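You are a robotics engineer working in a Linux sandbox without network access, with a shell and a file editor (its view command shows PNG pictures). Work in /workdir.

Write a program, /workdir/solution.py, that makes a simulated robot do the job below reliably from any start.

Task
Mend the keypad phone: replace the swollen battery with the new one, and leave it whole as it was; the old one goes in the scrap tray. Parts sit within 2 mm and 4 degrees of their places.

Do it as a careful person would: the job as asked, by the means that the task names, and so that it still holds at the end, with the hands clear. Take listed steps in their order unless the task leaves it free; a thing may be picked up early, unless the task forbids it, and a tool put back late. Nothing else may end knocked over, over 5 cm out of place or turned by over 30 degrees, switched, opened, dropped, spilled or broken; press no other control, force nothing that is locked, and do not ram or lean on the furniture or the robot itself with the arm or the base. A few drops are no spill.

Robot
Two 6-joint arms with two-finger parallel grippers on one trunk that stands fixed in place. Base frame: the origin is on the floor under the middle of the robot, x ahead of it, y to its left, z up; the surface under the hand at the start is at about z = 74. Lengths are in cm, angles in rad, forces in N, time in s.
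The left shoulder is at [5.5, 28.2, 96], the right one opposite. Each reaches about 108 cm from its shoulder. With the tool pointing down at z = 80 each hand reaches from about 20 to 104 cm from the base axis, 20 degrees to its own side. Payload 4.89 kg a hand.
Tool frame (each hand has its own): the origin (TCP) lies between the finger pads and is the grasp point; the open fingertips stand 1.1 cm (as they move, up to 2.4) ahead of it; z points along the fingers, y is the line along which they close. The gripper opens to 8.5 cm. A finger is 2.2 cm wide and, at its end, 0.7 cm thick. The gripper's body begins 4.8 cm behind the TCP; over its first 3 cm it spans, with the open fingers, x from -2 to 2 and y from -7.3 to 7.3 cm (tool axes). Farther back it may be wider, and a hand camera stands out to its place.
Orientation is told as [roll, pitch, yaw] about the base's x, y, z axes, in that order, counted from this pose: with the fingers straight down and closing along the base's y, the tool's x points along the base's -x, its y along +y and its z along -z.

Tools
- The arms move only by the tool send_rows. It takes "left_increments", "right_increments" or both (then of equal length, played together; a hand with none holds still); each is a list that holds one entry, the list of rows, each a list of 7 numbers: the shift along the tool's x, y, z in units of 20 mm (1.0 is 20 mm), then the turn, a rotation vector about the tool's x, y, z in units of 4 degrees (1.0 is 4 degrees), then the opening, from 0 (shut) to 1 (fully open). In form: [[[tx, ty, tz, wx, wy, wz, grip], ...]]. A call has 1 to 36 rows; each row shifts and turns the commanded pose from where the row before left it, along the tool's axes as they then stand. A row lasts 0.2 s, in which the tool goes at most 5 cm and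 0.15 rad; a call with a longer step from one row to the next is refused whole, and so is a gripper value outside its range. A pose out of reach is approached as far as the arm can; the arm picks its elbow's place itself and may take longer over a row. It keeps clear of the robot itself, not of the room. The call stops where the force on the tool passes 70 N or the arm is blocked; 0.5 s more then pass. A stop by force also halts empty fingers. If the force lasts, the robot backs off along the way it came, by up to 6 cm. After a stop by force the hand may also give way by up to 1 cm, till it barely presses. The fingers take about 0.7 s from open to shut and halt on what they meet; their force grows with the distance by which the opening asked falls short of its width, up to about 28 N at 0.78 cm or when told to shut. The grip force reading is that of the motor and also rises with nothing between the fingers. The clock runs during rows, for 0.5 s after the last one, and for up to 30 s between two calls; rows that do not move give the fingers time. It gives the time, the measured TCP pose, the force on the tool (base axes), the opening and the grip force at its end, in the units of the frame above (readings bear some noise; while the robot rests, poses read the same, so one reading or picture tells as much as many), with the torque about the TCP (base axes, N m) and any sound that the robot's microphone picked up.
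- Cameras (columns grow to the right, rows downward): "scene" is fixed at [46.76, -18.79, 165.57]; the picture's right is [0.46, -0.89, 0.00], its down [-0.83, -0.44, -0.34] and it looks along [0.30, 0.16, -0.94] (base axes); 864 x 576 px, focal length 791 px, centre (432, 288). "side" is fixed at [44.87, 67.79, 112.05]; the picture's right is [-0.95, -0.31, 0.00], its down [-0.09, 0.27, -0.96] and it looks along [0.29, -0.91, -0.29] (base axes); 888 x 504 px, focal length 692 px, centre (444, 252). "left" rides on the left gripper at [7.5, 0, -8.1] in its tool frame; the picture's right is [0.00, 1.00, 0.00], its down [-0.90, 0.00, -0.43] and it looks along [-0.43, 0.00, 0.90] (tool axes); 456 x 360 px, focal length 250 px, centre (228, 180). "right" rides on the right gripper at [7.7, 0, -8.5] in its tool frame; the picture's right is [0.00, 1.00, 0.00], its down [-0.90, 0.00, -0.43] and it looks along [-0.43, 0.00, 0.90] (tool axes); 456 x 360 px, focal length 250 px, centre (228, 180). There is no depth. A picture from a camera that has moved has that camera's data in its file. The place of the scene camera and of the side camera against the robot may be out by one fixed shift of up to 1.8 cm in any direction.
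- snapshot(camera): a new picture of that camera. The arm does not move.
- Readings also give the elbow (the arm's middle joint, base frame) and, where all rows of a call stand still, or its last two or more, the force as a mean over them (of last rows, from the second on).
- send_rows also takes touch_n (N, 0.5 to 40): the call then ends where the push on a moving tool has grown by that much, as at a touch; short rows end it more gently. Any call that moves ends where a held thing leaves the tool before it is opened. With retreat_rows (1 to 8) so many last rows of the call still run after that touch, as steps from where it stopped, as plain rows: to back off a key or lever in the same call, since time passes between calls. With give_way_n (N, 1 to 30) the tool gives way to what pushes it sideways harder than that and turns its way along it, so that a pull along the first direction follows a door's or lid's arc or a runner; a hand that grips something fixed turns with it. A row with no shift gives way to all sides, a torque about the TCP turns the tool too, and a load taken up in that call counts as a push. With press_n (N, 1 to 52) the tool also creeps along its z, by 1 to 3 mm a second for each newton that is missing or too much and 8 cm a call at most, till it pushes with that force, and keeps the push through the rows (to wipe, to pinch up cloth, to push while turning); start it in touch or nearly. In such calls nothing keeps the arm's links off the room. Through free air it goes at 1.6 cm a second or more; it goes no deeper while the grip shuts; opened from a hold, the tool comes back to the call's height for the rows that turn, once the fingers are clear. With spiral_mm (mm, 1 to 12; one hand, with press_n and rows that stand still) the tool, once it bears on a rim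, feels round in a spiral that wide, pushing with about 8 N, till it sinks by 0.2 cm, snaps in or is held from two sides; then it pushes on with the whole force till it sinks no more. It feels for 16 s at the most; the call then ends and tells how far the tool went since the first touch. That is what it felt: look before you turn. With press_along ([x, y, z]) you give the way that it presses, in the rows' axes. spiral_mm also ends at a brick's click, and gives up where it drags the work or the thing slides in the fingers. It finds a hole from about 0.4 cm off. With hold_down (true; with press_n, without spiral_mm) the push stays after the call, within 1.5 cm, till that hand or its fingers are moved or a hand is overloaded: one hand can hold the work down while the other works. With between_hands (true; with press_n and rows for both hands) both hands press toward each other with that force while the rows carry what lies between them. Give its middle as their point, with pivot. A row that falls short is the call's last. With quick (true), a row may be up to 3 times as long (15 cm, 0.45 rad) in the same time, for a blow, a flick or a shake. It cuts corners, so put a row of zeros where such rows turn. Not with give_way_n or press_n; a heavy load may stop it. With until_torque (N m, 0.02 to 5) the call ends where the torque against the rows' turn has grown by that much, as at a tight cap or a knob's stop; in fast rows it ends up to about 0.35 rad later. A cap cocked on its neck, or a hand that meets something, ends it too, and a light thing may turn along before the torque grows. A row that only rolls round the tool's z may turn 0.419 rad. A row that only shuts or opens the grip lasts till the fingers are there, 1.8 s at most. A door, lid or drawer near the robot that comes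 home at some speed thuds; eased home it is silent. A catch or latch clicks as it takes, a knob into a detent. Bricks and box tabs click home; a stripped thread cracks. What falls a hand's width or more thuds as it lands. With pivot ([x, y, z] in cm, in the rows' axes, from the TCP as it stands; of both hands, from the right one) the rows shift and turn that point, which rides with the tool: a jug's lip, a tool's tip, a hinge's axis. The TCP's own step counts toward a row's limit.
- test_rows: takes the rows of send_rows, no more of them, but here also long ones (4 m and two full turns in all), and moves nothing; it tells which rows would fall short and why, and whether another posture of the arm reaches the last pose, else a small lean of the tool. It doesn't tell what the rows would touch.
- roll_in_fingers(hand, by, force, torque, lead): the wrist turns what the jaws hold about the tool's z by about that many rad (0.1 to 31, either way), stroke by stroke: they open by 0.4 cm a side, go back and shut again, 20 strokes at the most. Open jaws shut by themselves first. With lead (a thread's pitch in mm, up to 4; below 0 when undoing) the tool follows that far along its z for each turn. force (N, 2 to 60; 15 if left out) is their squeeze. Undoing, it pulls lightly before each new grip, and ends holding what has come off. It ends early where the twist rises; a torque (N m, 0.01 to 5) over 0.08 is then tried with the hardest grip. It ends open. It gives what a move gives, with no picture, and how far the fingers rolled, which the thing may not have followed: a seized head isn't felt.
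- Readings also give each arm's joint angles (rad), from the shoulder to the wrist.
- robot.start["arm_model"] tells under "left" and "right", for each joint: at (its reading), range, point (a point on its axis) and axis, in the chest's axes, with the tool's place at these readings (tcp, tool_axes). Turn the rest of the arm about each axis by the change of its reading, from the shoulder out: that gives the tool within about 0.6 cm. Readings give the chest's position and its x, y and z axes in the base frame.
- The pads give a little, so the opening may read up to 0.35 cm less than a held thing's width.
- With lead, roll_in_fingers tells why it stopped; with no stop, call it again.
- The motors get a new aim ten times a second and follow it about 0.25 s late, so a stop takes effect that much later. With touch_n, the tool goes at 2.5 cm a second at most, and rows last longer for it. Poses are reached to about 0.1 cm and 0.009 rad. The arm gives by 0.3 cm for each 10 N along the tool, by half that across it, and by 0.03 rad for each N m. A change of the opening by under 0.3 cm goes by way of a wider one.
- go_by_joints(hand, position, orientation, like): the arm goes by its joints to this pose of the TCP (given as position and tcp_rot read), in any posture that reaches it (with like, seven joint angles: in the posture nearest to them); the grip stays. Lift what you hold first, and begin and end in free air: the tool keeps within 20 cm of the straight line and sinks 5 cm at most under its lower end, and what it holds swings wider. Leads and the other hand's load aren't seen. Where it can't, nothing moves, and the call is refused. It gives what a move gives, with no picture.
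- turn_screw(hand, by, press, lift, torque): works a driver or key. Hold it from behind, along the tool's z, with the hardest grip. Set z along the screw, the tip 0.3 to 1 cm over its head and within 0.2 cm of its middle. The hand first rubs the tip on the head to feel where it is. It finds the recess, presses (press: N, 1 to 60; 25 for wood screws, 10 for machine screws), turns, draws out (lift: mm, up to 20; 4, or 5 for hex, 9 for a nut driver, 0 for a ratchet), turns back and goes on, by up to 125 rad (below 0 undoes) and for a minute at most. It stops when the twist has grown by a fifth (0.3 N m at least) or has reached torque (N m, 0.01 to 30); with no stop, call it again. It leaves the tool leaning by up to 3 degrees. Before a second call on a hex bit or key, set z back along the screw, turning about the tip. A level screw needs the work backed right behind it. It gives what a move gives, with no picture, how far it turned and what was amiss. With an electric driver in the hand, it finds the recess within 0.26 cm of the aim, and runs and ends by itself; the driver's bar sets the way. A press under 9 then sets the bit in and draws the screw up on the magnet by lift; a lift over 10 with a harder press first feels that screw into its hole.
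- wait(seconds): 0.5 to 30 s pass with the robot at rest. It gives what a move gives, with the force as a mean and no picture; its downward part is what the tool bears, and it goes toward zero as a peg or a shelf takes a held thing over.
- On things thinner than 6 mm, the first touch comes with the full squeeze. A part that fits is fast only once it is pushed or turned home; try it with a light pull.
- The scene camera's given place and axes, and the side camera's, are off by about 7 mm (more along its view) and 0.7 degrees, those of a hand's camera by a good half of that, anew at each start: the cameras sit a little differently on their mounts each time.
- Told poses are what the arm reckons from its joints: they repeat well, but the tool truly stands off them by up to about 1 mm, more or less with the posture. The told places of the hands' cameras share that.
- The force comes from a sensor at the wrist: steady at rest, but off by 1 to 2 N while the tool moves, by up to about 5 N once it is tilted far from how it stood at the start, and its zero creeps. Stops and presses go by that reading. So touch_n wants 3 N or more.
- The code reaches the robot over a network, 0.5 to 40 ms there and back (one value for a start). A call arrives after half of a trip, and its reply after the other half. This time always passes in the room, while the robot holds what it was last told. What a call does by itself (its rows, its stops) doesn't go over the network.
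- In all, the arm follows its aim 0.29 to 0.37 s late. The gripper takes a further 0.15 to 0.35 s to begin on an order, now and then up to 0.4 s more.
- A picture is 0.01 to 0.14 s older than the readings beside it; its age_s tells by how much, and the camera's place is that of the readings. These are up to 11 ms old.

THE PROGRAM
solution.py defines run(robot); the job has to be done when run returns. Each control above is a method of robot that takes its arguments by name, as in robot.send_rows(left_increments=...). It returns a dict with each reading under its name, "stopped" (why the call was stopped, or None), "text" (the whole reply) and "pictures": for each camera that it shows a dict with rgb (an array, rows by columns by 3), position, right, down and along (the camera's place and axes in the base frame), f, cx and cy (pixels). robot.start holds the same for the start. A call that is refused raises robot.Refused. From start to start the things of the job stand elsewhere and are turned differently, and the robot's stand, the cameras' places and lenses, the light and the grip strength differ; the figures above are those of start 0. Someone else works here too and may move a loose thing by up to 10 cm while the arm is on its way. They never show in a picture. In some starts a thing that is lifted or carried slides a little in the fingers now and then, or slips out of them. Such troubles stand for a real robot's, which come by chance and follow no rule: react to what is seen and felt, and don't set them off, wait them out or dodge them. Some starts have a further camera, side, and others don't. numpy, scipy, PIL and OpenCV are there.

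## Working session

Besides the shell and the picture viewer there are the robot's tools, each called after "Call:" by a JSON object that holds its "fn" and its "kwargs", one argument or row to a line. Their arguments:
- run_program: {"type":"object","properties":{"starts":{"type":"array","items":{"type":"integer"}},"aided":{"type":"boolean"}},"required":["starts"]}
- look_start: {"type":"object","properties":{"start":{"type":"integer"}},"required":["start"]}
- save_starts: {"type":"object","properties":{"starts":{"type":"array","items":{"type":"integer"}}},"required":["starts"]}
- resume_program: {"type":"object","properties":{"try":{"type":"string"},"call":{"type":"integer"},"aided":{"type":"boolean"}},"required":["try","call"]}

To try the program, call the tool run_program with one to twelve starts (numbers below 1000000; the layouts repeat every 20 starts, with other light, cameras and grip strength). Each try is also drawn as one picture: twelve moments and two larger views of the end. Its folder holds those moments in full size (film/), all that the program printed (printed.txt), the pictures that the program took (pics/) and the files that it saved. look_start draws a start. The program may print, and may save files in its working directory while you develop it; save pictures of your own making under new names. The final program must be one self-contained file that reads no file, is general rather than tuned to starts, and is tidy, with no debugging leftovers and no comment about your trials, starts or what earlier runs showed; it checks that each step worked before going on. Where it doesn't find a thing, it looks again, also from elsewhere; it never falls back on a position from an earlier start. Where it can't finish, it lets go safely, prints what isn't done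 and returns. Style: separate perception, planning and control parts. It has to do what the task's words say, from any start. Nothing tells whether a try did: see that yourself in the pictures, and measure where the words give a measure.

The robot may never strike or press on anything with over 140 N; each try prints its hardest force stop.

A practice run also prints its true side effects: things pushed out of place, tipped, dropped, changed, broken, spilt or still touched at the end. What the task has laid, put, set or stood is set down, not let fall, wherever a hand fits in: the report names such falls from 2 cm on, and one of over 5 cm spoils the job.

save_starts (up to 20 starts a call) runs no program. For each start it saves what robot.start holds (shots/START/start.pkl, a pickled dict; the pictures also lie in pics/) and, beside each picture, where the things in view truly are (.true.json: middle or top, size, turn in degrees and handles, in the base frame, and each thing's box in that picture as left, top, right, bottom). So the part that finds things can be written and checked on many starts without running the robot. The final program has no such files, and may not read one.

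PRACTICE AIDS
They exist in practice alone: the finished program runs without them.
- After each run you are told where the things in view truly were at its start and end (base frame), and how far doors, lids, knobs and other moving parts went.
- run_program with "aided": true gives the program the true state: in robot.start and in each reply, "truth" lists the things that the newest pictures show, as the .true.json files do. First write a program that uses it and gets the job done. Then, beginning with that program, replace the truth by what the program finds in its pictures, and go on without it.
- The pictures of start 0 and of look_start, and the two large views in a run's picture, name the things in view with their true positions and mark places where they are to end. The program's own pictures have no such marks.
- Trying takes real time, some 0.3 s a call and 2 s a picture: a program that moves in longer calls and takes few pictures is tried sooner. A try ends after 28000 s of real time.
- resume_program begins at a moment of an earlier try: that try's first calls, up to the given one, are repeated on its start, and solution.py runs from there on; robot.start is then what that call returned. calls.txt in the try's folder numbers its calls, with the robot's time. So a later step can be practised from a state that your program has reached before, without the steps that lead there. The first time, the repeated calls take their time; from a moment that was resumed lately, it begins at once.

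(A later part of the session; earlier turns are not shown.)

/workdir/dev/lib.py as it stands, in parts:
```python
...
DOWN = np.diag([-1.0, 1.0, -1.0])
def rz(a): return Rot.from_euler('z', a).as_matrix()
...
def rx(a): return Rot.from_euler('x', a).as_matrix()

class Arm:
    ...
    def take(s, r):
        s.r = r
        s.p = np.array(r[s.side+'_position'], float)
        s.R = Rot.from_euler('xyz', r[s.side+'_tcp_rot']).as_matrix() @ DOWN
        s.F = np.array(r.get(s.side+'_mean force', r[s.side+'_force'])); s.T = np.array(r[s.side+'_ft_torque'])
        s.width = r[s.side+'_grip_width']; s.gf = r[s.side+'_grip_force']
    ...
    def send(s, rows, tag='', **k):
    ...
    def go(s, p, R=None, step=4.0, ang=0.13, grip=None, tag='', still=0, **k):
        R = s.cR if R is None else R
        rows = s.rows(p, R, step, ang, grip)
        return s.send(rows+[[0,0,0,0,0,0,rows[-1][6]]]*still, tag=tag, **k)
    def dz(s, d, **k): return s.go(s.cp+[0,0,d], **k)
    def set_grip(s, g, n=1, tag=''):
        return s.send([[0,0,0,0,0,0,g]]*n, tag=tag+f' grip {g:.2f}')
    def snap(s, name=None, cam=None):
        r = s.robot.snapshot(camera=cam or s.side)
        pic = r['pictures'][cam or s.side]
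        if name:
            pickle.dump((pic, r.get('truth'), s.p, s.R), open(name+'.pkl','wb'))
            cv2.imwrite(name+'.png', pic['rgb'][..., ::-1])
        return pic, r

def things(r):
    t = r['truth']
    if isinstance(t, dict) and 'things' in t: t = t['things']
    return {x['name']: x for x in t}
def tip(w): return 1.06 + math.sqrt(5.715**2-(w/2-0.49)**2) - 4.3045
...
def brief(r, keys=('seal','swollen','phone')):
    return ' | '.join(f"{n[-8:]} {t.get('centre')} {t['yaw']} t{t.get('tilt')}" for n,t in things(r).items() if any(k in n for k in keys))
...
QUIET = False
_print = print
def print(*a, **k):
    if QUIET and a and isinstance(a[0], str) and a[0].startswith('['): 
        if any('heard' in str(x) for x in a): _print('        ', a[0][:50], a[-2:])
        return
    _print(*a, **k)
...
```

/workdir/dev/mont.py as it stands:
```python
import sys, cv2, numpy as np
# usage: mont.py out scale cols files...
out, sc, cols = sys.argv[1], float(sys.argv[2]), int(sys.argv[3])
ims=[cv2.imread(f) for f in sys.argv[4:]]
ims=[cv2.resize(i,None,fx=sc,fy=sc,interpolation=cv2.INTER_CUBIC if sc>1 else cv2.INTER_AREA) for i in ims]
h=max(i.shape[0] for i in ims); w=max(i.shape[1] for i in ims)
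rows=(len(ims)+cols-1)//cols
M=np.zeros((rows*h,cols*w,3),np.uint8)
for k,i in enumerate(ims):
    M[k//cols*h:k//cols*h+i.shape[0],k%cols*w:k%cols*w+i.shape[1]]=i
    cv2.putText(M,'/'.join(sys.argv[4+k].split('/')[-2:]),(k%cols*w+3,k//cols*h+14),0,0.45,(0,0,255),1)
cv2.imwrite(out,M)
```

```bash
cd /workdir && sed -n 73,100p runs/018_start0/calls.txt; sed -n '/^def run/,$p' runs/011_start0/solution.py; cut -c1-220 runs/011_start0/printed.txt
```

```text
73 96.9 s snapshot
74 96.9 s snapshot
75 97.8 s send_rows
76 98.8 s send_rows
77 99.8 s send_rows
78 102.0 s send_rows
79 102.9 s send_rows
80 104.3 s send_rows
81 105.3 s send_rows
82 107.4 s send_rows
83 108.2 s send_rows
84 109.4 s send_rows
85 110.2 s send_rows
86 111.9 s send_rows
87 112.7 s send_rows
88 114.1 s send_rows
89 115.2 s send_rows
90 117.4 s send_rows
91 118.2 s send_rows
92 120.5 s send_rows
93 121.9 s send_rows
94 122.7 s send_rows
95 123.8 s send_rows
96 125.8 s send_rows
97 126.6 s send_rows
98 128.9 s send_rows
99 130.5 s send_rows
def run(robot):
    global QUIET; QUIET = True
    yaw = math.radians(-106)
    a = Arm(robot, 'right'); a.grip = 4.1/8.5
    print(a.width, a.gf)
    a.go([58,-24,80], step=2); print(a.width, a.gf)
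    a.go([58,-24,74.7+tip(4.1)], step=1); print(a.width, a.gf)
    a.set_grip(5.3/8.5); a.dz(5)
    R = rz(yaw+math.pi)@DOWN
    a.go([56,-2,83], grip=1)
    pic, r = view(a, [56.2,-2.1,74.6], 14, R, 'old0'); show(r)
    pic, r = view(a, [56.2,-2.1,74.6], 14, rz(yaw+math.pi/2)@ry(-0.4)@DOWN, 'old1')
    a.go([58,-24,84], R)
    k = 0
    for (size, dy, ws) in ((4.3, math.pi, (4.15, 4.05, 3.95, 3.8, 3.6, 3.2)), (6.3, math.pi/2, (6.1, 5.9,5.6))):
      for h in (0.25, 0.65):
        for w in ws:
            pic, r = a.snap(); t = things(r)['battery seal']; sv = t['centre']; yaw = math.radians(t['yaw'])
            if sv[2] > 74.55: print('changed', brief(r)); return
            R = rz(yaw+dy)@DOWN
            a.go([sv[0],sv[1],80], R, grip=(size+1)/8.5)
            a.go([sv[0],sv[1],74+h+tip(w)], R, step=1)
            a.set_grip(w/8.5); L = [(a.width, a.gf)]
            a.dz(1.5, step=0.5); L.append((a.width, a.gf))
            for i in range(4):
                a.take(robot.wait(seconds=0.5)); L.append((a.width, a.gf))
            pic, r = a.snap(f'e{k}'); k+=1
            print(size, h, w, '->', L, brief(r, ('seal',)))
            up = things(r)['battery seal']['centre'][2] > 75
            if up: a.dz(-1.4, step=0.5)
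            a.set_grip((size+1)/8.5); a.dz(4)
4.25 1.9
4.21 2.4
4.18 2.1
      keypad phone [70.2, -7.8, 75.0] [12.4, 5.4, 2.1] -107.0 0 [74.0, 76.1]
      new battery [75.0, 8.5, 75.6] [5.6, 3.6, 0.6] -95.0 0 [75.3, 75.9]
      battery seal [58.0, -23.8, 74.4] [6.3, 4.3, 0.9] -105.0 0 [74.0, 74.9]
      yellow back cover [56.0, -11.9, 74.5] [9.6, 5.4, 1.0] -107.0 0 [74.0, 75.0]
      swollen battery [56.2, -2.1, 74.3] [5.6, 3.6, 0.6] -106.0 0 [74.0, 74.6]
      battery board [75.0, 8.5, 74.6] [10.0, 9.0, 1.3] -95.0 0 [74.0, 75.3]
4.3 0.25 4.15 -> [(4.18, 0.0), (4.21, 1.7), (4.1, 0.2), (4.1, 0.0), (4.1, 0.1), (4.1, 0.0)] ery seal [57.9, -23.8, 74.4] -105.0 t0
4.3 0.25 4.05 -> [(4.03, 1.4), (4.07, 1.1), (4.07, 1.2), (4.07, 1.0), (4.07, 1.8), (4.07, 0.9)] ery seal [57.9, -23.8, 75.9] -105.0 t0
4.3 0.25 3.95 -> [(4.0, 1.2), (3.96, 0.0), (3.96, 0.0), (3.96, 0.1), (3.96, 0.0), (3.96, 0.0)] ery seal [57.9, -23.8, 74.4] -105.0 t0
4.3 0.25 3.8 -> [(3.64, 1.0), (3.85, 0.0), (3.85, 0.1), (3.85, 0.1), (3.85, 0.2), (3.85, 0.1)] ery seal [57.9, -23.8, 74.4] -105.0 t0
4.3 0.25 3.6 -> [(3.46, 1.4), (3.64, 0.0), (3.64, 0.1), (3.64, 0.1), (3.64, 0.1), (3.64, 0.0)] ery seal [57.9, -23.8, 74.4] -105.0 t0
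4.3 0.25 3.2 -> [(3.13, 2.2), (3.2, 0.0), (3.2, 0.1), (3.2, 0.0), (3.2, 0.0), (3.2, 0.2)] ery seal [57.8, -23.8, 74.4] -105.0 t0
4.3 0.65 4.15 -> [(4.25, 2.4), (4.1, 0.1), (4.1, 0.0), (4.1, 0.2), (4.1, 0.0), (4.1, 0.0)] ery seal [58.1, -23.9, 74.4] -103.0 t0
4.3 0.65 4.05 -> [(4.1, 1.7), (4.1, 2.1), (4.1, 1.8), (4.1, 2.0), (4.1, 2.4), (4.1, 1.9)] ery seal [58.0, -24.0, 75.8] -103.0 t1
4.3 0.65 3.95 -> [(4.03, 1.4), (4.0, 0.1), (4.0, 0.1), (4.0, 0.1), (4.0, 0.1), (4.0, 0.0)] ery seal [58.0, -23.9, 74.4] -103.0 t0
4.3 0.65 3.8 -> [(3.89, 3.1), (3.82, 0.0), (3.82, 0.1), (3.82, 0.1), (3.82, 0.0), (3.82, 0.0)] ery seal [57.9, -23.9, 74.6] -104.0 t5
changed ad phone [70.2, -7.8, 75.0] -107.0 t0 | ery seal [58.2, -23.9, 75.2] -104.0 t160 |  battery [56.2, -2.1, 74.3] -106.0 t0
```

```bash
cd /workdir && cat > dev/h.py <<'EOF'
K = ('seal','swollen')
def pose(r, n):
    t = things(r)[n]; return np.array(t['centre']), math.radians(t['yaw']), t['tilt'], t
def hand_R(a, yaw, ref=1.0):
    c = [rz(yaw+k*math.pi)@DOWN for k in (0,1)]
    return min(c, key=lambda R: np.linalg.norm(Rot.from_matrix(R@(rz(ref)@DOWN).T).as_rotvec()))
def around(a, h, op=5.5, wexp=3.8, dyaw=0, off=0):
    s, yaw, tilt, t = pose(a.r, 'battery seal')
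    R = hand_R(a, yaw+dyaw, 0.6)
    s = s+R[:,0]*off
    a.go([s[0], s[1], max(a.cp[2], 78.5)], R, grip=op/8.5)
    a.go([s[0], s[1], 74+h+tip(wexp)], R, step=1.5)
def grab(a, h, op=5.5, wexp=3.8, dyaw=0):
    around(a, h, op, wexp, dyaw); a.set_grip(0)
def nested(a):
    s, ys, ts, _ = pose(a.r, 'battery seal'); b, yb, tb, _ = pose(a.r, 'swollen battery')
    return ts < 3 and s[2] < 74.56 and np.linalg.norm(s[:2]-b[:2]) < 0.5
def below(a):
    return round(a.p[2]-tip(a.width)-pose(a.r, 'battery seal')[3]['foot_top_z'][0],2)
def know(a):
    "a picture that shows both parts, so that the replies list them"
    return a.snap()
EOF
cat > dev/ex15.py <<'EOF'
def run(robot):
    global QUIET; QUIET = True
    a = Arm(robot, 'right')
    a.set_grip(1)
    print(brief(a.r, K))
    for dyaw, ws, op in ((math.pi/2, (0, 6.2, 6.1, 6.0, 6.15, 6.05, 5.95, 5.8), 7.5),):
      for w in ws:
        around(a, 0.12, op, 6.0, dyaw)
        a.set_grip(w/8.5); L = [(a.width, a.gf)]
        a.dz(1.2, step=1.2); L.append((a.width, a.gf, below(a)))
        for i in range(3):
            a.take(robot.wait(seconds=0.5)); L.append((a.width, a.gf, below(a)))
        print(w, L, brief(a.r, K))
        a.dz(-1.15, step=1); a.set_grip(1); a.dz(2)
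        if not nested(a): print('BAD', brief(a.r, K)); return
EOF
cat dev/lib.py dev/h.py dev/ex15.py > solution.py
```

```text
(no output)
```

Call:
{"fn": "resume_program", "kwargs": {
  "try": "018_start0",
  "call": 87,
  "aided": true
}}

```text
start 0: the program ran to its end; ended at 162 s after 41 calls; force stops 0; side effects: kp seal is still touched; picture: runs/019_start0/film.png
truly, at the start (base frame, cm): keypad phone middle [70.4, -7.8, 75.0], turned -107.0 degrees; new battery middle [75.0, 8.5, 75.6], turned -95.0 degrees; yellow back cover middle [70.0, -9.2, 75.5], turned -107.0 degrees; scrap top [77.5, -27.0, 74.4], turned -90.0 degrees; winding rod middle [80.6, 26.9, 79.2], turned -90.0 degrees; chuck body middle [67.5, 27.0, 75.4], turned -90.0 degrees; ball bearing middle [61.2, 27.0, 75.5], turned -90.0 degrees; tool housing middle [80.5, 20.0, 79.0], turned -90.0 degrees; collet middle [67.5, 20.0, 75.1], turned -90.0 degrees; knurled chuck nut middle [74.0, 23.5, 75.3], turned -90.0 degrees; nose piece middle [61.2, 20.0, 75.6], turned -90.0 degrees; grey parts board middle [71.0, 23.5, 75.4], turned -90.0 degrees; battery board middle [75.0, 8.5, 74.6], turned -95.0 degrees; scrap tray middle [77.5, -27.0, 75.2], turned -90.0 degrees; gearbox middle [80.5, 50.0, 76.6], turned -90.0 degrees; leaflet middle [98.4, 38.5, 87.3], turned -90.0 degrees
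truly, at the end (base frame, cm): keypad phone middle [70.2, -7.8, 75.0], turned -107.0 degrees; new battery middle [75.0, 8.5, 75.6], turned -95.0 degrees; battery seal middle [55.2, -3.3, 75.5], turned -102.0 degrees; yellow back cover middle [56.0, -12.2, 74.5], turned -105.0 degrees; swollen battery middle [55.4, -3.4, 74.3], turned -102.0 degrees; scrap top [77.5, -27.0, 74.4], turned -90.0 degrees; tool housing middle [80.5, 20.0, 79.0], turned -90.0 degrees; battery board middle [75.0, 8.5, 74.6], turned -95.0 degrees; collet middle [67.5, 20.0, 75.1], turned -90.0 degrees; knurled chuck nut middle [74.0, 23.5, 75.3], turned -90.0 degrees; nose piece middle [61.2, 20.0, 75.6], turned -90.0 degrees; winding rod middle [80.6, 26.9, 79.2], turned -90.0 degrees; grey parts board middle [71.0, 23.5, 75.4], turned -90.0 degrees; chuck body middle [67.5, 27.0, 75.4], turned -90.0 degrees; ball bearing middle [61.2, 27.0, 75.5], turned -90.0 degrees; scrap tray middle [77.5, -27.0, 75.2], turned -90.0 degrees
ery seal [56.0, -2.0, 74.4] -107.0 t0 |  battery [55.9, -2.0, 74.3] -107.0 t0
0 [(5.83, 28.6), (5.87, 28.7, np.float64(0.18)), (5.76, 25.6, np.float64(0.15)), (5.69, 23.6, np.float64(0.14)), (5.72, 27.9, np.float64(0.14))] ery seal [56.0, -2.0, 75.5] -107.0 t1 |  battery [55.9, -2.0, 75.4] -107.0 t1
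6.2 [(6.23, 1.0), (6.26, 1.4, np.float64(0.57)), (6.19, 0.1, np.float64(1.35)), (6.19, 0.1, np.float64(1.35)), (6.19, 0.1, np.float64(1.35))] ery seal [55.9, -2.1, 74.4] -107.0 t0 |  battery [55.9, -2.0, 74.3] -107.0 t0
6.1 [(6.16, 0.1), (6.16, 0.4, np.float64(0.49)), (6.12, 0.0, np.float64(1.29)), (6.12, 0.1, np.float64(1.29)), (6.12, 0.2, np.float64(1.29))] ery seal [55.9, -2.0, 74.4] -107.0 t0 |  battery [55.9, -2.0, 74.3] -107.0 t0
6.0 [(6.08, 0.8), (6.08, 1.0, np.float64(0.38)), (6.05, 0.0, np.float64(1.26)), (6.05, 0.1, np.float64(1.26)), (6.05, 0.0, np.float64(1.26))] ery seal [55.9, -2.0, 74.4] -107.0 t0 |  battery [55.9, -2.0, 74.3] -107.0 t0
BAD ery seal [55.2, -3.3, 75.5] -102.0 t20 |  battery [55.4, -3.4, 74.3] -102.0 t0
```

```bash
cd /workdir && cat >> dev/h.py <<'EOF'
def park_and_seat(a, A=(57, 5.0), gap=0.07, op=1):
    s, ys, ts, t = pose(a.r, 'battery seal')
    a.go(a.cp+[0,0,1]); a.go(a.cp+[A[0]-s[0], A[1]-s[1], 0]); s, ys, ts, t = pose(a.r, 'battery seal')
    a.dz(74.08-t['foot_top_z'][0], step=1.5)
    a.set_grip(1)
    a.dz(2); s, ys, ts, t = pose(a.r, 'battery seal')
    if ts > 3 or s[2] > 74.6: print('BAD park', brief(a.r, K)); return False
    grab(a, 0.12, wexp=2.1); a.dz(1.5)
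    s, ys, ts, t = pose(a.r, 'battery seal'); b, yb, tb, _ = pose(a.r, 'swollen battery')
    m = f'   regrip {a.width} below {below(a)} tilt {ts}'
    d = (yb-ys+math.pi/2)%math.pi-math.pi/2
    a.go(a.cp+[b[0]-s[0], b[1]-s[1], 0], rz(d)@a.cR)
    s, ys, ts, t = pose(a.r, 'battery seal')
    a.go(a.cp+[b[0]-s[0], b[1]-s[1], 74.6+gap-t['foot_top_z'][0]], step=1)
    a.set_grip(op); a.dz(2)
    print(m, 'seated', nested(a), brief(a.r, K))
    return nested(a)
EOF
cat > dev/ex16.py <<'EOF'
def run(robot):
    global QUIET; QUIET = True
    a = Arm(robot, 'right')
    a.set_grip(1)
    for rep in range(3):
      for w in (4.15, 4.05, 4.1):
        for lift in (1.4, 2.0):
            around(a, 0.12, 5.5, 4.2)
            a.set_grip(w/8.5); L = (a.width, a.gf)
            a.send([[0,0,-lift/2,0,0,0,w/8.5]]+[[0,0,-0.005,0,0,0,0]]*3)
            res = 'slip' if a.width < 1 else 'ALONE' if a.width < 3 else 'pair'
            print(w, lift, res, L, a.width, 'below', below(a), brief(a.r, K))
            if res == 'ALONE':
                if not park_and_seat(a): return
            else:
                if res == 'pair': a.dz(74.08-pose(a.r, 'swollen battery')[3]['foot_top_z'][0], step=1.5)
                a.set_grip(1); a.dz(2)
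                if not nested(a): print('BAD', brief(a.r, K)); return
EOF
cat dev/lib.py dev/h.py dev/ex16.py > solution.py
```

```text
(no output)
```

Call:
{"fn": "resume_program", "kwargs": {
  "try": "018_start0",
  "call": 87,
  "aided": true
}}

```text
start 0: the program crashed; ended at 123 s after 7 calls; force stops 0; side effects: kp seal is still touched; picture: runs/020_start0/film.png
truly, at the start (base frame, cm): keypad phone middle [70.4, -7.8, 75.0], turned -107.0 degrees; new battery middle [75.0, 8.5, 75.6], turned -95.0 degrees; yellow back cover middle [70.0, -9.2, 75.5], turned -107.0 degrees; scrap top [77.5, -27.0, 74.4], turned -90.0 degrees; winding rod middle [80.6, 26.9, 79.2], turned -90.0 degrees; chuck body middle [67.5, 27.0, 75.4], turned -90.0 degrees; ball bearing middle [61.2, 27.0, 75.5], turned -90.0 degrees; tool housing middle [80.5, 20.0, 79.0], turned -90.0 degrees; collet middle [67.5, 20.0, 75.1], turned -90.0 degrees; knurled chuck nut middle [74.0, 23.5, 75.3], turned -90.0 degrees; nose piece middle [61.2, 20.0, 75.6], turned -90.0 degrees; grey parts board middle [71.0, 23.5, 75.4], turned -90.0 degrees; battery board middle [75.0, 8.5, 74.6], turned -95.0 degrees; scrap tray middle [77.5, -27.0, 75.2], turned -90.0 degrees; gearbox middle [80.5, 50.0, 76.6], turned -90.0 degrees; leaflet middle [98.4, 38.5, 87.3], turned -90.0 degrees
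truly, at the end (base frame, cm): keypad phone middle [70.2, -7.8, 75.0], turned -107.0 degrees; new battery middle [75.0, 8.5, 75.6], turned -95.0 degrees; battery seal middle [61.0, -3.4, 76.6], turned -101.0 degrees; yellow back cover middle [56.0, -11.9, 74.5], turned -107.0 degrees; swollen battery middle [60.0, -3.1, 74.3], turned -101.0 degrees; scrap top [77.5, -27.0, 74.4], turned -90.0 degrees; tool housing middle [80.5, 20.0, 79.0], turned -90.0 degrees; battery board middle [75.0, 8.5, 74.6], turned -95.0 degrees; collet middle [67.5, 20.0, 75.1], turned -90.0 degrees; knurled chuck nut middle [74.0, 23.5, 75.3], turned -90.0 degrees; winding rod middle [80.6, 26.9, 79.2], turned -90.0 degrees; nose piece middle [61.2, 20.0, 75.6], turned -90.0 degrees; grey parts board middle [71.0, 23.5, 75.4], turned -90.0 degrees; chuck body middle [67.5, 27.0, 75.4], turned -90.0 degrees; ball bearing middle [61.2, 27.0, 75.5], turned -90.0 degrees; scrap tray middle [77.5, -27.0, 75.2], turned -90.0 degrees
4.15 1.4 slip (4.21, 1.5) 0.0 below 1.18 ery seal [58.2, -2.4, 74.7] -102.0 t5
Traceback (most recent call last):
  File "solution.py", line 159, in run
    if not nested(a): print('BAD', brief(a.r, K)); return
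           ~~~~~~^^^
  File "solution.py", line 118, in nested
    s, ys, ts, _ = pose(a.r, 'battery seal'); b, yb, tb, _ = pose(a.r, 'swollen battery')
                                                             ~~~~^^^^^^^^^^^^^^^^^^^^^^^^
  File "solution.py", line 105, in pose
    t = things(r)[n]; return np.array(t['centre']), math.radians(t['yaw']), t['tilt'], t
        ~~~~~~~~~^^^
KeyError: 'swollen battery'
```

```bash
cd /workdir && cat > dev/ex17.py <<'EOF'
def run(robot):
    global QUIET; QUIET = True
    a = Arm(robot, 'right')
    a.set_grip(1)
    k = 0
    for dyaw in (math.atan2(6.3,4.3), math.atan2(6.3,4.3)-0.12, math.atan2(6.3,4.3)-0.2):
      for w in (0,):
        around(a, 0.12, 8.5, 7.0, dyaw)
        a.set_grip(w/8.5); L = [(a.width, a.gf)]
        a.dz(1.2, step=1.2); L.append((a.width, a.gf, below(a)))
        for i in range(3):
            a.take(robot.wait(seconds=0.5)); L.append((a.width, a.gf, below(a)))
        pic, a.r = a.snap(f'd{k}'); k += 1
        print(dyaw, w, L, brief(a.r, K))
        if a.width > 1: a.dz(-1.1, step=1)
        a.set_grip(1); a.dz(2)
        print('   after', brief(a.r, K))
EOF
cat dev/lib.py dev/h.py dev/ex17.py > solution.py
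```

```text
(no output)
```

Call:
{"fn": "resume_program", "kwargs": {
  "try": "018_start0",
  "call": 87,
  "aided": true
}}

```text
start 0: the program ran to its end; ended at 155 s after 34 calls; force stops 0; side effects: none; picture: runs/021_start0/film.png
truly, at the start (base frame, cm): keypad phone middle [70.4, -7.8, 75.0], turned -107.0 degrees; new battery middle [75.0, 8.5, 75.6], turned -95.0 degrees; yellow back cover middle [70.0, -9.2, 75.5], turned -107.0 degrees; scrap top [77.5, -27.0, 74.4], turned -90.0 degrees; winding rod middle [80.6, 26.9, 79.2], turned -90.0 degrees; chuck body middle [67.5, 27.0, 75.4], turned -90.0 degrees; ball bearing middle [61.2, 27.0, 75.5], turned -90.0 degrees; tool housing middle [80.5, 20.0, 79.0], turned -90.0 degrees; collet middle [67.5, 20.0, 75.1], turned -90.0 degrees; knurled chuck nut middle [74.0, 23.5, 75.3], turned -90.0 degrees; nose piece middle [61.2, 20.0, 75.6], turned -90.0 degrees; grey parts board middle [71.0, 23.5, 75.4], turned -90.0 degrees; battery board middle [75.0, 8.5, 74.6], turned -95.0 degrees; scrap tray middle [77.5, -27.0, 75.2], turned -90.0 degrees; gearbox middle [80.5, 50.0, 76.6], turned -90.0 degrees; leaflet middle [98.4, 38.5, 87.3], turned -90.0 degrees
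truly, at the end (base frame, cm): keypad phone middle [70.2, -7.8, 75.0], turned -107.0 degrees; new battery middle [75.0, 8.5, 75.6], turned -95.0 degrees; battery seal middle [56.1, -2.0, 74.4], turned -104.0 degrees; yellow back cover middle [56.0, -11.9, 74.5], turned -107.0 degrees; scrap top [77.5, -27.0, 74.4], turned -90.0 degrees; tool housing middle [80.5, 20.0, 79.0], turned -90.0 degrees; battery board middle [75.0, 8.5, 74.6], turned -95.0 degrees; collet middle [67.5, 20.0, 75.1], turned -90.0 degrees; knurled chuck nut middle [74.0, 23.5, 75.3], turned -90.0 degrees; nose piece middle [61.2, 20.0, 75.6], turned -90.0 degrees; winding rod middle [80.6, 26.9, 79.2], turned -90.0 degrees; grey parts board middle [71.0, 23.5, 75.4], turned -90.0 degrees; chuck body middle [67.5, 27.0, 75.4], turned -90.0 degrees; ball bearing middle [61.2, 27.0, 75.5], turned -90.0 degrees; scrap tray middle [77.5, -27.0, 75.2], turned -90.0 degrees; leaflet middle [98.4, 38.5, 87.3], turned -90.0 degrees
0.9718850650646651 0 [(6.95, 28.4), (6.88, 27.9, np.float64(0.01)), (6.88, 27.9, np.float64(0.02)), (6.98, 28.7, np.float64(0.05)), (6.91, 28.1, np.float64(0.03))] ery seal [56.0, -2.0, 75.7] -105.0 t0
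   after ery seal [56.0, -2.0, 74.4] -106.0 t0
0.8518850650646651 0 [(6.84, 28.2), (6.8, 26.9, np.float64(0.07)), (6.84, 28.3, np.float64(0.07)), (6.95, 28.8, np.float64(0.11)), (6.84, 27.8, np.float64(0.08))] ery seal [56.0, -2.0, 75.7] -106.0 t0
   after ery seal [56.1, -2.0, 74.4] -105.0 t0
0.7718850650646651 0 [(6.77, 27.9), (6.7, 23.2, np.float64(0.04)), (6.8, 28.3, np.float64(0.07)), (6.73, 28.0, np.float64(0.05)), (6.8, 27.7, np.float64(0.07))] ery seal [56.1, -2.0, 75.6] -105.0 t0
   after ery seal [56.1, -2.0, 74.4] -104.0 t0
```

```bash
cd /workdir && d=runs/021_start0; python3 dev/mont.py view/m.png 1.4 3 $d/d0.png $d/d1.png $d/d2.png
```

```text
(no output)
```

View /workdir/view/m.png

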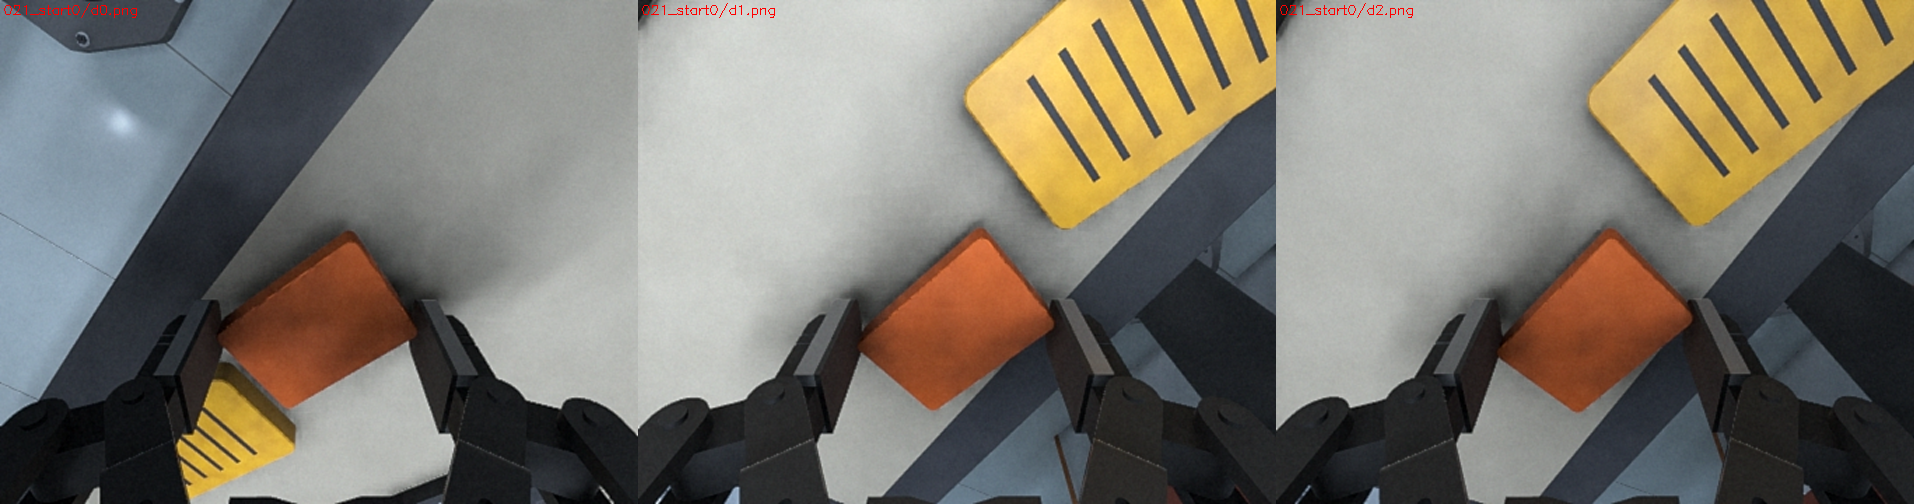

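```bash
cd /workdir && ls runs/011_start0/pics | tail -8; d=runs/011_start0; python3 dev/mont.py view/m.png 1.3 3 $d/e8.png $d/e9.png $(ls $d/pics/*right.png | tail -1)
```

```text
258_right.json
258_right.png
261_right.json
261_right.png
271_right.json
271_right.png
274_right.json
274_right.png
```

View /workdir/view/m.png

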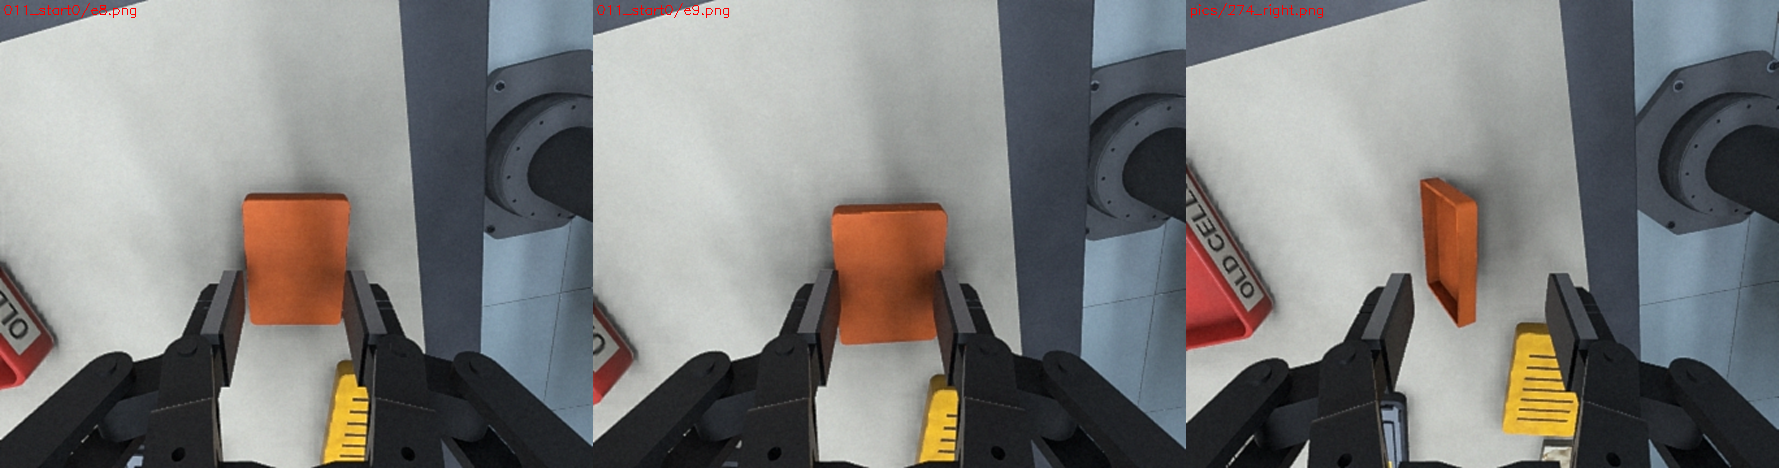

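```bash
cd /workdir && cat >> dev/h.py <<'EOF'
def both(a, b, pa, pb, Ra=None, Rb=None, ga=None, gb=None, n=1, still=0, tag='', **k):
    def rows(s, p, R, g):
        R = s.cR if R is None else R; g = s.grip if g is None else g
        d = np.asarray(p, float)-s.cp; w = Rot.from_matrix(s.cR.T@R).as_rotvec()
        out = [[*map(float, (s.cR@Rot.from_rotvec(w*i/n).as_matrix()).T@d/n/2), *map(float, w/n/math.radians(4)), float(g)] for i in range(n)]
        s.cp, s.cR, s.grip = np.asarray(p, float), R, g
        return out+[[0,0,0,0,0,0,float(g)]]*still
    r = a.robot.send_rows(**{a.side+'_increments': [rows(a, pa, Ra, ga)], b.side+'_increments': [rows(b, pb, Rb, gb)]}, **k)
    a.take(r); b.take(r)
    extra = r['text'].split('chest axes')[-1].split('\n',1)[1:]
    _print(tag, *(f"{s.side[0]} e={s.p-s.cp} F={s.F} w={s.width} gf={s.gf} |" for s in (a, b)), *[e.replace('\n',' | ')[:230] for e in extra], r['stopped'] or '')
    return r
EOF
cat > dev/ex18.py <<'EOF'
def run(robot):
    global QUIET; QUIET = True
    a = Arm(robot, 'right'); b = Arm(robot, 'left')
    a.set_grip(1)
    b.go([60, 25, 95], DOWN, grip=1)
    grab(a, 0.12); a.dz(3); s, ys, ts, t = pose(a.r, 'battery seal')
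    a.go([58, 5, a.cp[2]], rz(-math.pi/2-ys)@a.cR); a.dz(-2.95); a.set_grip(1); a.dz(4)
    s, ys, ts, t = pose(a.r, 'battery seal'); print(brief(a.r, K))
    u = np.array([math.cos(ys), math.sin(ys), 0]); R = rz(ys+math.pi/2)@DOWN
    W = 8.0; s[2] = 74.15+tip(W); up = np.array([0,0,1.0])
    d = 3.15+0.7+W/2
    a.go(s+u*(d+0.7)+up*4, R, grip=W/8.5)
    b.go(s-u*(d+0.7)+up*4, R, grip=W/8.5)
    both(a, b, s+u*(d+0.7), s-u*(d+0.7), n=3, still=2, tag='down')
    a.snap('s0', 'side'); pic, r = a.snap('r0')
    for g in (0.3, 0.1, 0, -0.1, -0.2, -0.3, -0.4):
        r = both(a, b, s+u*(d+g), s-u*(d+g), n=1, still=2, tag=f'gap {g}'); print('     ', brief(r, K))
        if abs(a.F[1]) > 7: break
    r = both(a, b, a.cp+up*1.5, b.cp+up*1.5, n=2, still=2, tag='lift')
    a.snap('s1', 'side'); pic, r = a.snap('r1'); print(brief(r, K))
    for i in range(3): print(brief(robot.wait(seconds=1), K))
EOF
cat dev/lib.py dev/h.py dev/ex18.py > solution.py
```

```text
(no output)
```

Call:
{"fn": "resume_program", "kwargs": {
  "try": "018_start0",
  "call": 87,
  "aided": true
}}

```text
start 0: the program ran to its end; ended at 149 s after 28 calls; force stops 0; side effects: none; picture: runs/022_start0/film.png
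truly, at the start (base frame, cm): keypad phone middle [70.4, -7.8, 75.0], turned -107.0 degrees; new battery middle [75.0, 8.5, 75.6], turned -95.0 degrees; yellow back cover middle [70.0, -9.2, 75.5], turned -107.0 degrees; scrap top [77.5, -27.0, 74.4], turned -90.0 degrees; winding rod middle [80.6, 26.9, 79.2], turned -90.0 degrees; chuck body middle [67.5, 27.0, 75.4], turned -90.0 degrees; ball bearing middle [61.2, 27.0, 75.5], turned -90.0 degrees; tool housing middle [80.5, 20.0, 79.0], turned -90.0 degrees; collet middle [67.5, 20.0, 75.1], turned -90.0 degrees; knurled chuck nut middle [74.0, 23.5, 75.3], turned -90.0 degrees; nose piece middle [61.2, 20.0, 75.6], turned -90.0 degrees; grey parts board middle [71.0, 23.5, 75.4], turned -90.0 degrees; battery board middle [75.0, 8.5, 74.6], turned -95.0 degrees; scrap tray middle [77.5, -27.0, 75.2], turned -90.0 degrees; gearbox middle [80.5, 50.0, 76.6], turned -90.0 degrees; leaflet middle [98.4, 38.5, 87.3], turned -90.0 degrees
truly, at the end (base frame, cm): keypad phone middle [70.2, -7.8, 75.0], turned -107.0 degrees; new battery middle [75.0, 8.5, 75.6], turned -95.0 degrees; battery seal middle [58.0, 5.2, 74.4], turned -90.0 degrees; yellow back cover middle [56.0, -9.7, 74.5], turned -106.0 degrees; scrap top [77.5, -27.0, 74.4], turned -90.0 degrees; nose piece middle [61.2, 19.6, 75.6], turned -89.0 degrees; collet middle [67.5, 19.7, 75.1], turned -89.0 degrees; grey parts board middle [71.0, 23.2, 75.4], turned -89.0 degrees; chuck body middle [67.4, 26.7, 75.4], turned -89.0 degrees; battery board middle [75.0, 8.5, 74.6], turned -95.0 degrees; knurled chuck nut middle [74.0, 23.3, 75.3], turned -89.0 degrees; tool housing middle [80.5, 19.9, 79.0], turned -89.0 degrees; winding rod middle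 [80.5, 26.8, 79.2], turned -89.0 degrees; scrap tray middle [77.5, -27.0, 75.2], turned -90.0 degrees; grey parts board middle [71.0, 53.5, 74.6], turned -90.0 degrees; gearbox middle [80.5, 50.0, 76.6], turned -90.0 degrees
ery seal [58.0, 5.0, 74.4] -90.0 t0
down r e=[ 0.12 -0.12  0.37] F=[-0.55 -4.58 12.85] w=8.28 gf=5.8 | l e=[-0.05 -0.01  0.21] F=[-2.63  0.79  6.31] w=8.17 gf=3.3 | 
gap 0.3 r e=[ 0.03 -0.04  0.22] F=[-0.34 -2.36  6.78] w=8.28 gf=3.2 | l e=[-0.02  0.11  0.21] F=[-1.15  5.06  5.87] w=8.21 gf=4.8 | 
      ery seal [58.0, 5.0, 74.4] -90.0 t0
gap 0.1 r e=[ 0.07 -0.05  0.21] F=[-0.49 -3.26  6.01] w=8.24 gf=2.7 | l e=[0.   0.18 0.21] F=[-1.32  6.36  5.87] w=8.21 gf=4.6 | 
      ery seal [58.0, 5.2, 74.4] -90.0 t0
gap 0 r e=[ 0.07 -0.13  0.22] F=[ 0.24 -4.24  5.97] w=8.24 gf=1.6 | l e=[0.   0.16 0.19] F=[0.   7.54 5.98] w=8.21 gf=4.4 | 
      ery seal [58.0, 5.2, 74.4] -90.0 t0
gap -0.1 r e=[ 0.04 -0.04  0.23] F=[-0.39 -3.9   5.75] w=8.24 gf=2.5 | l e=[0.   0.26 0.19] F=[0.15 7.42 6.1 ] w=8.21 gf=4.0 | 
      ery seal [58.0, 5.3, 74.4] -90.0 t0
gap -0.2 r e=[ 0.04 -0.03  0.21] F=[ 0.21 -4.39  6.66] w=8.28 gf=2.6 | l e=[0.02 0.23 0.21] F=[0.35 7.74 5.97] w=8.24 gf=4.2 | 
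      ery seal [58.0, 5.3, 74.4] -90.0 t0
gap -0.3 r e=[ 0.04 -0.11  0.23] F=[ 0.67 -4.22  5.89] w=8.28 gf=1.7 | l e=[0.01 0.22 0.24] F=[0.14 8.27 6.04] w=8.24 gf=4.0 | 
      ery seal [58.0, 5.3, 74.5] -90.0 t0
gap -0.4 r e=[ 0.06 -0.03  0.21] F=[ 0.39 -4.    5.41] w=8.28 gf=1.0 | l e=[0.02 0.21 0.24] F=[0.18 8.06 6.  ] w=8.24 gf=4.1 | 
      ery seal [58.1, 5.3, 74.5] -90.0 t0
lift r e=[ 0.04  0.01 -0.01] F=[-0.22 -0.51 -0.29] w=8.03 gf=0.1 | l e=[-0.01 -0.02 -0.01] F=[-0.41  0.09 -0.48] w=8.03 gf=0.0 | 
ery seal [58.0, 5.2, 74.4] -90.0 t0
ery seal [58.0, 5.2, 74.4] -90.0 t0
ery seal [58.0, 5.2, 74.4] -90.0 t0
ery seal [58.0, 5.2, 74.4] -90.0 t0
```

View /workdir/runs/022_start0/s0.png

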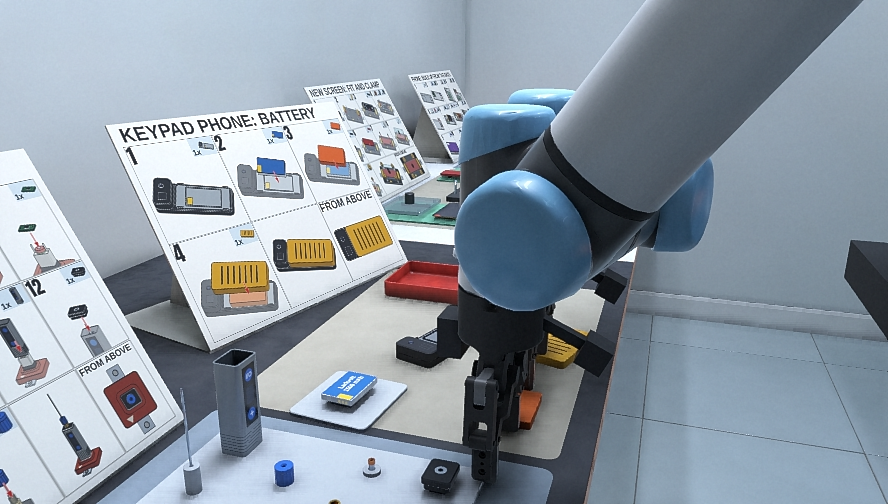

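```bash
cd /workdir && sed -i 's/a.go(\[58, 5, a.cp\[2\]\]/a.go([57, 3.5, a.cp[2]]/; s/W = 8.0;/W = 4.5;/; s/74.15+tip(W)/74.2+tip(W)/' dev/ex18.py && cat dev/lib.py dev/h.py dev/ex18.py > solution.py
```

```text
(no output)
```

Call:
{"fn": "resume_program", "kwargs": {
  "try": "018_start0",
  "call": 87,
  "aided": true
}}

```text
start 0: the program ran to its end; ended at 141 s after 22 calls; force stops 0; side effects: none; picture: runs/023_start0/film.png
truly, at the start (base frame, cm): keypad phone middle [70.4, -7.8, 75.0], turned -107.0 degrees; new battery middle [75.0, 8.5, 75.6], turned -95.0 degrees; yellow back cover middle [70.0, -9.2, 75.5], turned -107.0 degrees; scrap top [77.5, -27.0, 74.4], turned -90.0 degrees; winding rod middle [80.6, 26.9, 79.2], turned -90.0 degrees; chuck body middle [67.5, 27.0, 75.4], turned -90.0 degrees; ball bearing middle [61.2, 27.0, 75.5], turned -90.0 degrees; tool housing middle [80.5, 20.0, 79.0], turned -90.0 degrees; collet middle [67.5, 20.0, 75.1], turned -90.0 degrees; knurled chuck nut middle [74.0, 23.5, 75.3], turned -90.0 degrees; nose piece middle [61.2, 20.0, 75.6], turned -90.0 degrees; grey parts board middle [71.0, 23.5, 75.4], turned -90.0 degrees; battery board middle [75.0, 8.5, 74.6], turned -95.0 degrees; scrap tray middle [77.5, -27.0, 75.2], turned -90.0 degrees; gearbox middle [80.5, 50.0, 76.6], turned -90.0 degrees; leaflet middle [98.4, 38.5, 87.3], turned -90.0 degrees
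truly, at the end (base frame, cm): keypad phone middle [70.2, -7.8, 75.0], turned -107.0 degrees; new battery middle [75.0, 8.5, 75.6], turned -95.0 degrees; battery seal middle [57.0, 3.5, 74.4], turned -90.0 degrees; yellow back cover middle [56.0, -11.9, 74.5], turned -107.0 degrees; scrap top [77.5, -27.0, 74.4], turned -90.0 degrees; nose piece middle [61.2, 20.0, 75.6], turned -90.0 degrees; collet middle [67.5, 20.0, 75.1], turned -90.0 degrees; battery board middle [75.0, 8.5, 74.6], turned -95.0 degrees; grey parts board middle [71.0, 23.5, 75.4], turned -90.0 degrees; chuck body middle [67.5, 27.0, 75.4], turned -90.0 degrees; knurled chuck nut middle [74.0, 23.5, 75.3], turned -90.0 degrees; tool housing middle [80.5, 20.0, 79.0], turned -90.0 degrees; winding rod middle [80.6, 26.9, 79.2], turned -90.0 degrees; scrap tray middle [77.5, -27.0, 75.2], turned -90.0 degrees
ery seal [57.0, 3.5, 74.4] -90.0 t0
down r e=[ 0.01 -0.03 -0.09] F=[-0.14 -0.4   0.2 ] w=4.54 gf=0.1 | l e=[-0.02 -0.06  0.05] F=[ 0.19  0.21 -0.4 ] w=4.54 gf=0.0 | 
gap 0.3 r e=[ 0.   -0.26 -0.11] F=[-0.26 -8.53  0.64] w=4.54 gf=0.1 | l e=[-0.01  0.19  0.01] F=[-0.21  8.8  -0.78] w=4.46 gf=0.0 | 
      ery seal [57.0, 3.5, 74.4] -90.0 t0
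lift r e=[ 0.04 -0.23 -0.09] F=[-0.16 -8.67 -0.36] w=4.54 gf=0.1 | l e=[0.04 0.19 0.02] F=[-0.03  8.24 -0.49] w=4.46 gf=0.2 | 
ery seal [57.0, 3.5, 74.4] -90.0 t0
ery seal [57.0, 3.5, 74.4] -90.0 t0
ery seal [57.0, 3.5, 74.4] -90.0 t0
ery seal [57.0, 3.5, 74.4] -90.0 t0
```

```bash
cd /workdir && cat > dev/ex18.py <<'EOF'
def run(robot):
    global QUIET; QUIET = True
    a = Arm(robot, 'right'); b = Arm(robot, 'left')
    a.set_grip(1)
    b.go([60, 25, 95], DOWN, grip=1)
    grab(a, 0.12); a.dz(3); s, ys, ts, t = pose(a.r, 'battery seal')
    a.go([57, 3.5, a.cp[2]], rz(-math.pi/2-ys)@a.cR); a.dz(-2.95); a.set_grip(1); a.dz(4)
    s, ys, ts, t = pose(a.r, 'battery seal'); print(brief(a.r, K))
    u = np.array([math.cos(ys), math.sin(ys), 0]); R = rz(ys+math.pi/2)
    lean = 0.25; up = np.array([0,0,1.0])
    Ra = R@rx(lean)@DOWN; Rb = R@rx(-lean)@DOWN
    print(Ra[:,2], Rb[:,2], u)
    def tcp(sign, Rh, g):
        edge = np.array([s[0], s[1], 74.15+1.4*math.sin(lean)])+sign*u*(3.15+g)
        y = Rh[:,1]*np.sign(Rh[:,1]@u*sign)
        return edge+y*0.7-Rh[:,2]*2.4
    a.go(tcp(1, Ra, 0.8)+up*4, Ra, grip=0.0)
    b.go(tcp(-1, Rb, 0.8)+up*4, Rb, grip=0.0)
    both(a, b, tcp(1, Ra, 0.8), tcp(-1, Rb, 0.8), n=3, still=2, tag='down')
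    a.snap('s0', 'side'); pic, r = a.snap('r0')
    f0 = b.F[1]-a.F[1]
    for g in (0.3, 0.1, 0, -0.1, -0.2, -0.3, -0.4, -0.5):
        r = both(a, b, tcp(1, Ra, g), tcp(-1, Rb, g), n=1, still=2, tag=f'gap {g}'); print('     ', brief(r, K))
        if abs(b.F[1]-a.F[1]-f0) > 14: break
    r = both(a, b, a.cp+up*1.5, b.cp+up*1.5, n=2, still=2, tag='lift')
    a.snap('s1', 'side'); pic, r = a.snap('r1'); print(brief(r, K))
    for i in range(3): print(brief(robot.wait(seconds=1), K))
EOF
cat dev/lib.py dev/h.py dev/ex18.py > solution.py
```

```text
(no output)
```

Call:
{"fn": "resume_program", "kwargs": {
  "try": "018_start0",
  "call": 87,
  "aided": true
}}

```text
start 0: the program ran to its end; ended at 148 s after 28 calls; force stops 0; side effects: none; picture: runs/024_start0/film.png
truly, at the start (base frame, cm): keypad phone middle [70.4, -7.8, 75.0], turned -107.0 degrees; new battery middle [75.0, 8.5, 75.6], turned -95.0 degrees; yellow back cover middle [70.0, -9.2, 75.5], turned -107.0 degrees; scrap top [77.5, -27.0, 74.4], turned -90.0 degrees; winding rod middle [80.6, 26.9, 79.2], turned -90.0 degrees; chuck body middle [67.5, 27.0, 75.4], turned -90.0 degrees; ball bearing middle [61.2, 27.0, 75.5], turned -90.0 degrees; tool housing middle [80.5, 20.0, 79.0], turned -90.0 degrees; collet middle [67.5, 20.0, 75.1], turned -90.0 degrees; knurled chuck nut middle [74.0, 23.5, 75.3], turned -90.0 degrees; nose piece middle [61.2, 20.0, 75.6], turned -90.0 degrees; grey parts board middle [71.0, 23.5, 75.4], turned -90.0 degrees; battery board middle [75.0, 8.5, 74.6], turned -95.0 degrees; scrap tray middle [77.5, -27.0, 75.2], turned -90.0 degrees; gearbox middle [80.5, 50.0, 76.6], turned -90.0 degrees; leaflet middle [98.4, 38.5,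 87.3], turned -90.0 degrees
truly, at the end (base frame, cm): keypad phone middle [70.2, -7.8, 75.0], turned -107.0 degrees; new battery middle [75.0, 8.5, 75.6], turned -95.0 degrees; battery seal middle [57.0, 3.5, 74.4], turned -91.0 degrees; yellow back cover middle [56.0, -11.9, 74.5], turned -107.0 degrees; scrap top [77.5, -27.0, 74.4], turned -90.0 degrees; nose piece middle [61.2, 20.0, 75.6], turned -90.0 degrees; collet middle [67.5, 20.0, 75.1], turned -90.0 degrees; battery board middle [75.0, 8.5, 74.6], turned -95.0 degrees; grey parts board middle [71.0, 23.5, 75.4], turned -90.0 degrees; chuck body middle [67.5, 27.0, 75.4], turned -90.0 degrees; knurled chuck nut middle [74.0, 23.5, 75.3], turned -90.0 degrees; tool housing middle [80.5, 20.0, 79.0], turned -90.0 degrees; winding rod middle [80.6, 26.9, 79.2], turned -90.0 degrees; scrap tray middle [77.5, -27.0, 75.2], turned -90.0 degrees
ery seal [57.0, 3.5, 74.4] -90.0 t0
[ 0.    0.25 -0.97] [ 0.   -0.25 -0.97] [ 0. -1.  0.]
down r e=[ 0.04 -0.02 -0.02] F=[-0.52  0.21  0.32] w=0.0 gf=22.6 | l e=[ 0.   -0.03  0.  ] F=[ 1.42  0.77 -1.07] w=0.0 gf=21.8 | 
gap 0.3 r e=[ 0.02 -0.02 -0.03] F=[-0.7   0.17  0.39] w=0.0 gf=22.1 | l e=[ 0.02 -0.    0.02] F=[ 1.11  1.13 -1.21] w=0.0 gf=21.7 | 
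      ery seal [57.0, 3.5, 74.4] -90.0 t0
gap 0.1 r e=[ 0.01  0.   -0.05] F=[-0.46 -0.17  0.19] w=0.0 gf=22.0 | l e=[ 0.03 -0.05  0.02] F=[ 1.31  1.1  -1.19] w=0.0 gf=21.6 | 
      ery seal [57.0, 3.5, 74.4] -90.0 t0
gap 0 r e=[-0.04 -0.04 -0.01] F=[-0.45 -0.22  0.1 ] w=0.0 gf=21.9 | l e=[-0.04 -0.04  0.03] F=[ 1.44  1.25 -1.05] w=0.0 gf=21.6 | 
      ery seal [57.0, 3.5, 74.4] -90.0 t0
gap -0.1 r e=[ 0.01 -0.05 -0.01] F=[-0.75 -2.47  0.17] w=0.0 gf=22.1 | l e=[0.01 0.03 0.04] F=[ 1.38  3.52 -0.92] w=0.0 gf=22.0 | 
      ery seal [57.0, 3.5, 74.4] -90.0 t0
gap -0.2 r e=[ 0.   -0.13  0.  ] F=[-1.15 -4.46  0.1 ] w=0.0 gf=22.1 | l e=[0.02 0.08 0.03] F=[ 1.9  5.5 -1.2] w=0.0 gf=21.8 | 
      ery seal [57.0, 3.5, 74.4] -90.0 t0
gap -0.3 r e=[ 0.   -0.18  0.01] F=[-1.28 -6.64  0.33] w=0.0 gf=21.8 | l e=[0.   0.18 0.04] F=[ 2.17  7.88 -1.25] w=0.0 gf=21.6 | 
      ery seal [57.0, 3.5, 74.4] -90.0 t0
gap -0.4 r e=[-0.01 -0.28  0.03] F=[-1.08 -9.27  0.44] w=0.0 gf=22.4 | l e=[-0.02  0.2   0.06] F=[ 2.39 10.39 -1.58] w=0.0 gf=21.9 | 
      ery seal [57.0, 3.4, 74.4] -90.0 t0
lift r e=[ 0.   -0.22 -0.02] F=[-0.43 -9.57  0.2 ] w=0.0 gf=22.4 | l e=[0.   0.22 0.05] F=[ 1.06 10.63 -1.41] w=0.0 gf=21.8 | 
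ery seal [57.0, 3.5, 74.4] -91.0 t0
ery seal [57.0, 3.5, 74.4] -91.0 t0
ery seal [57.0, 3.5, 74.4] -91.0 t0
ery seal [57.0, 3.5, 74.4] -91.0 t0
```

```bash
cd /workdir && d=runs/024_start0; python3 dev/mont.py view/m.png 1.0 2 $d/s0.png $d/s1.png $d/r1.png $d/film/11*
```

```text
(no output)
```

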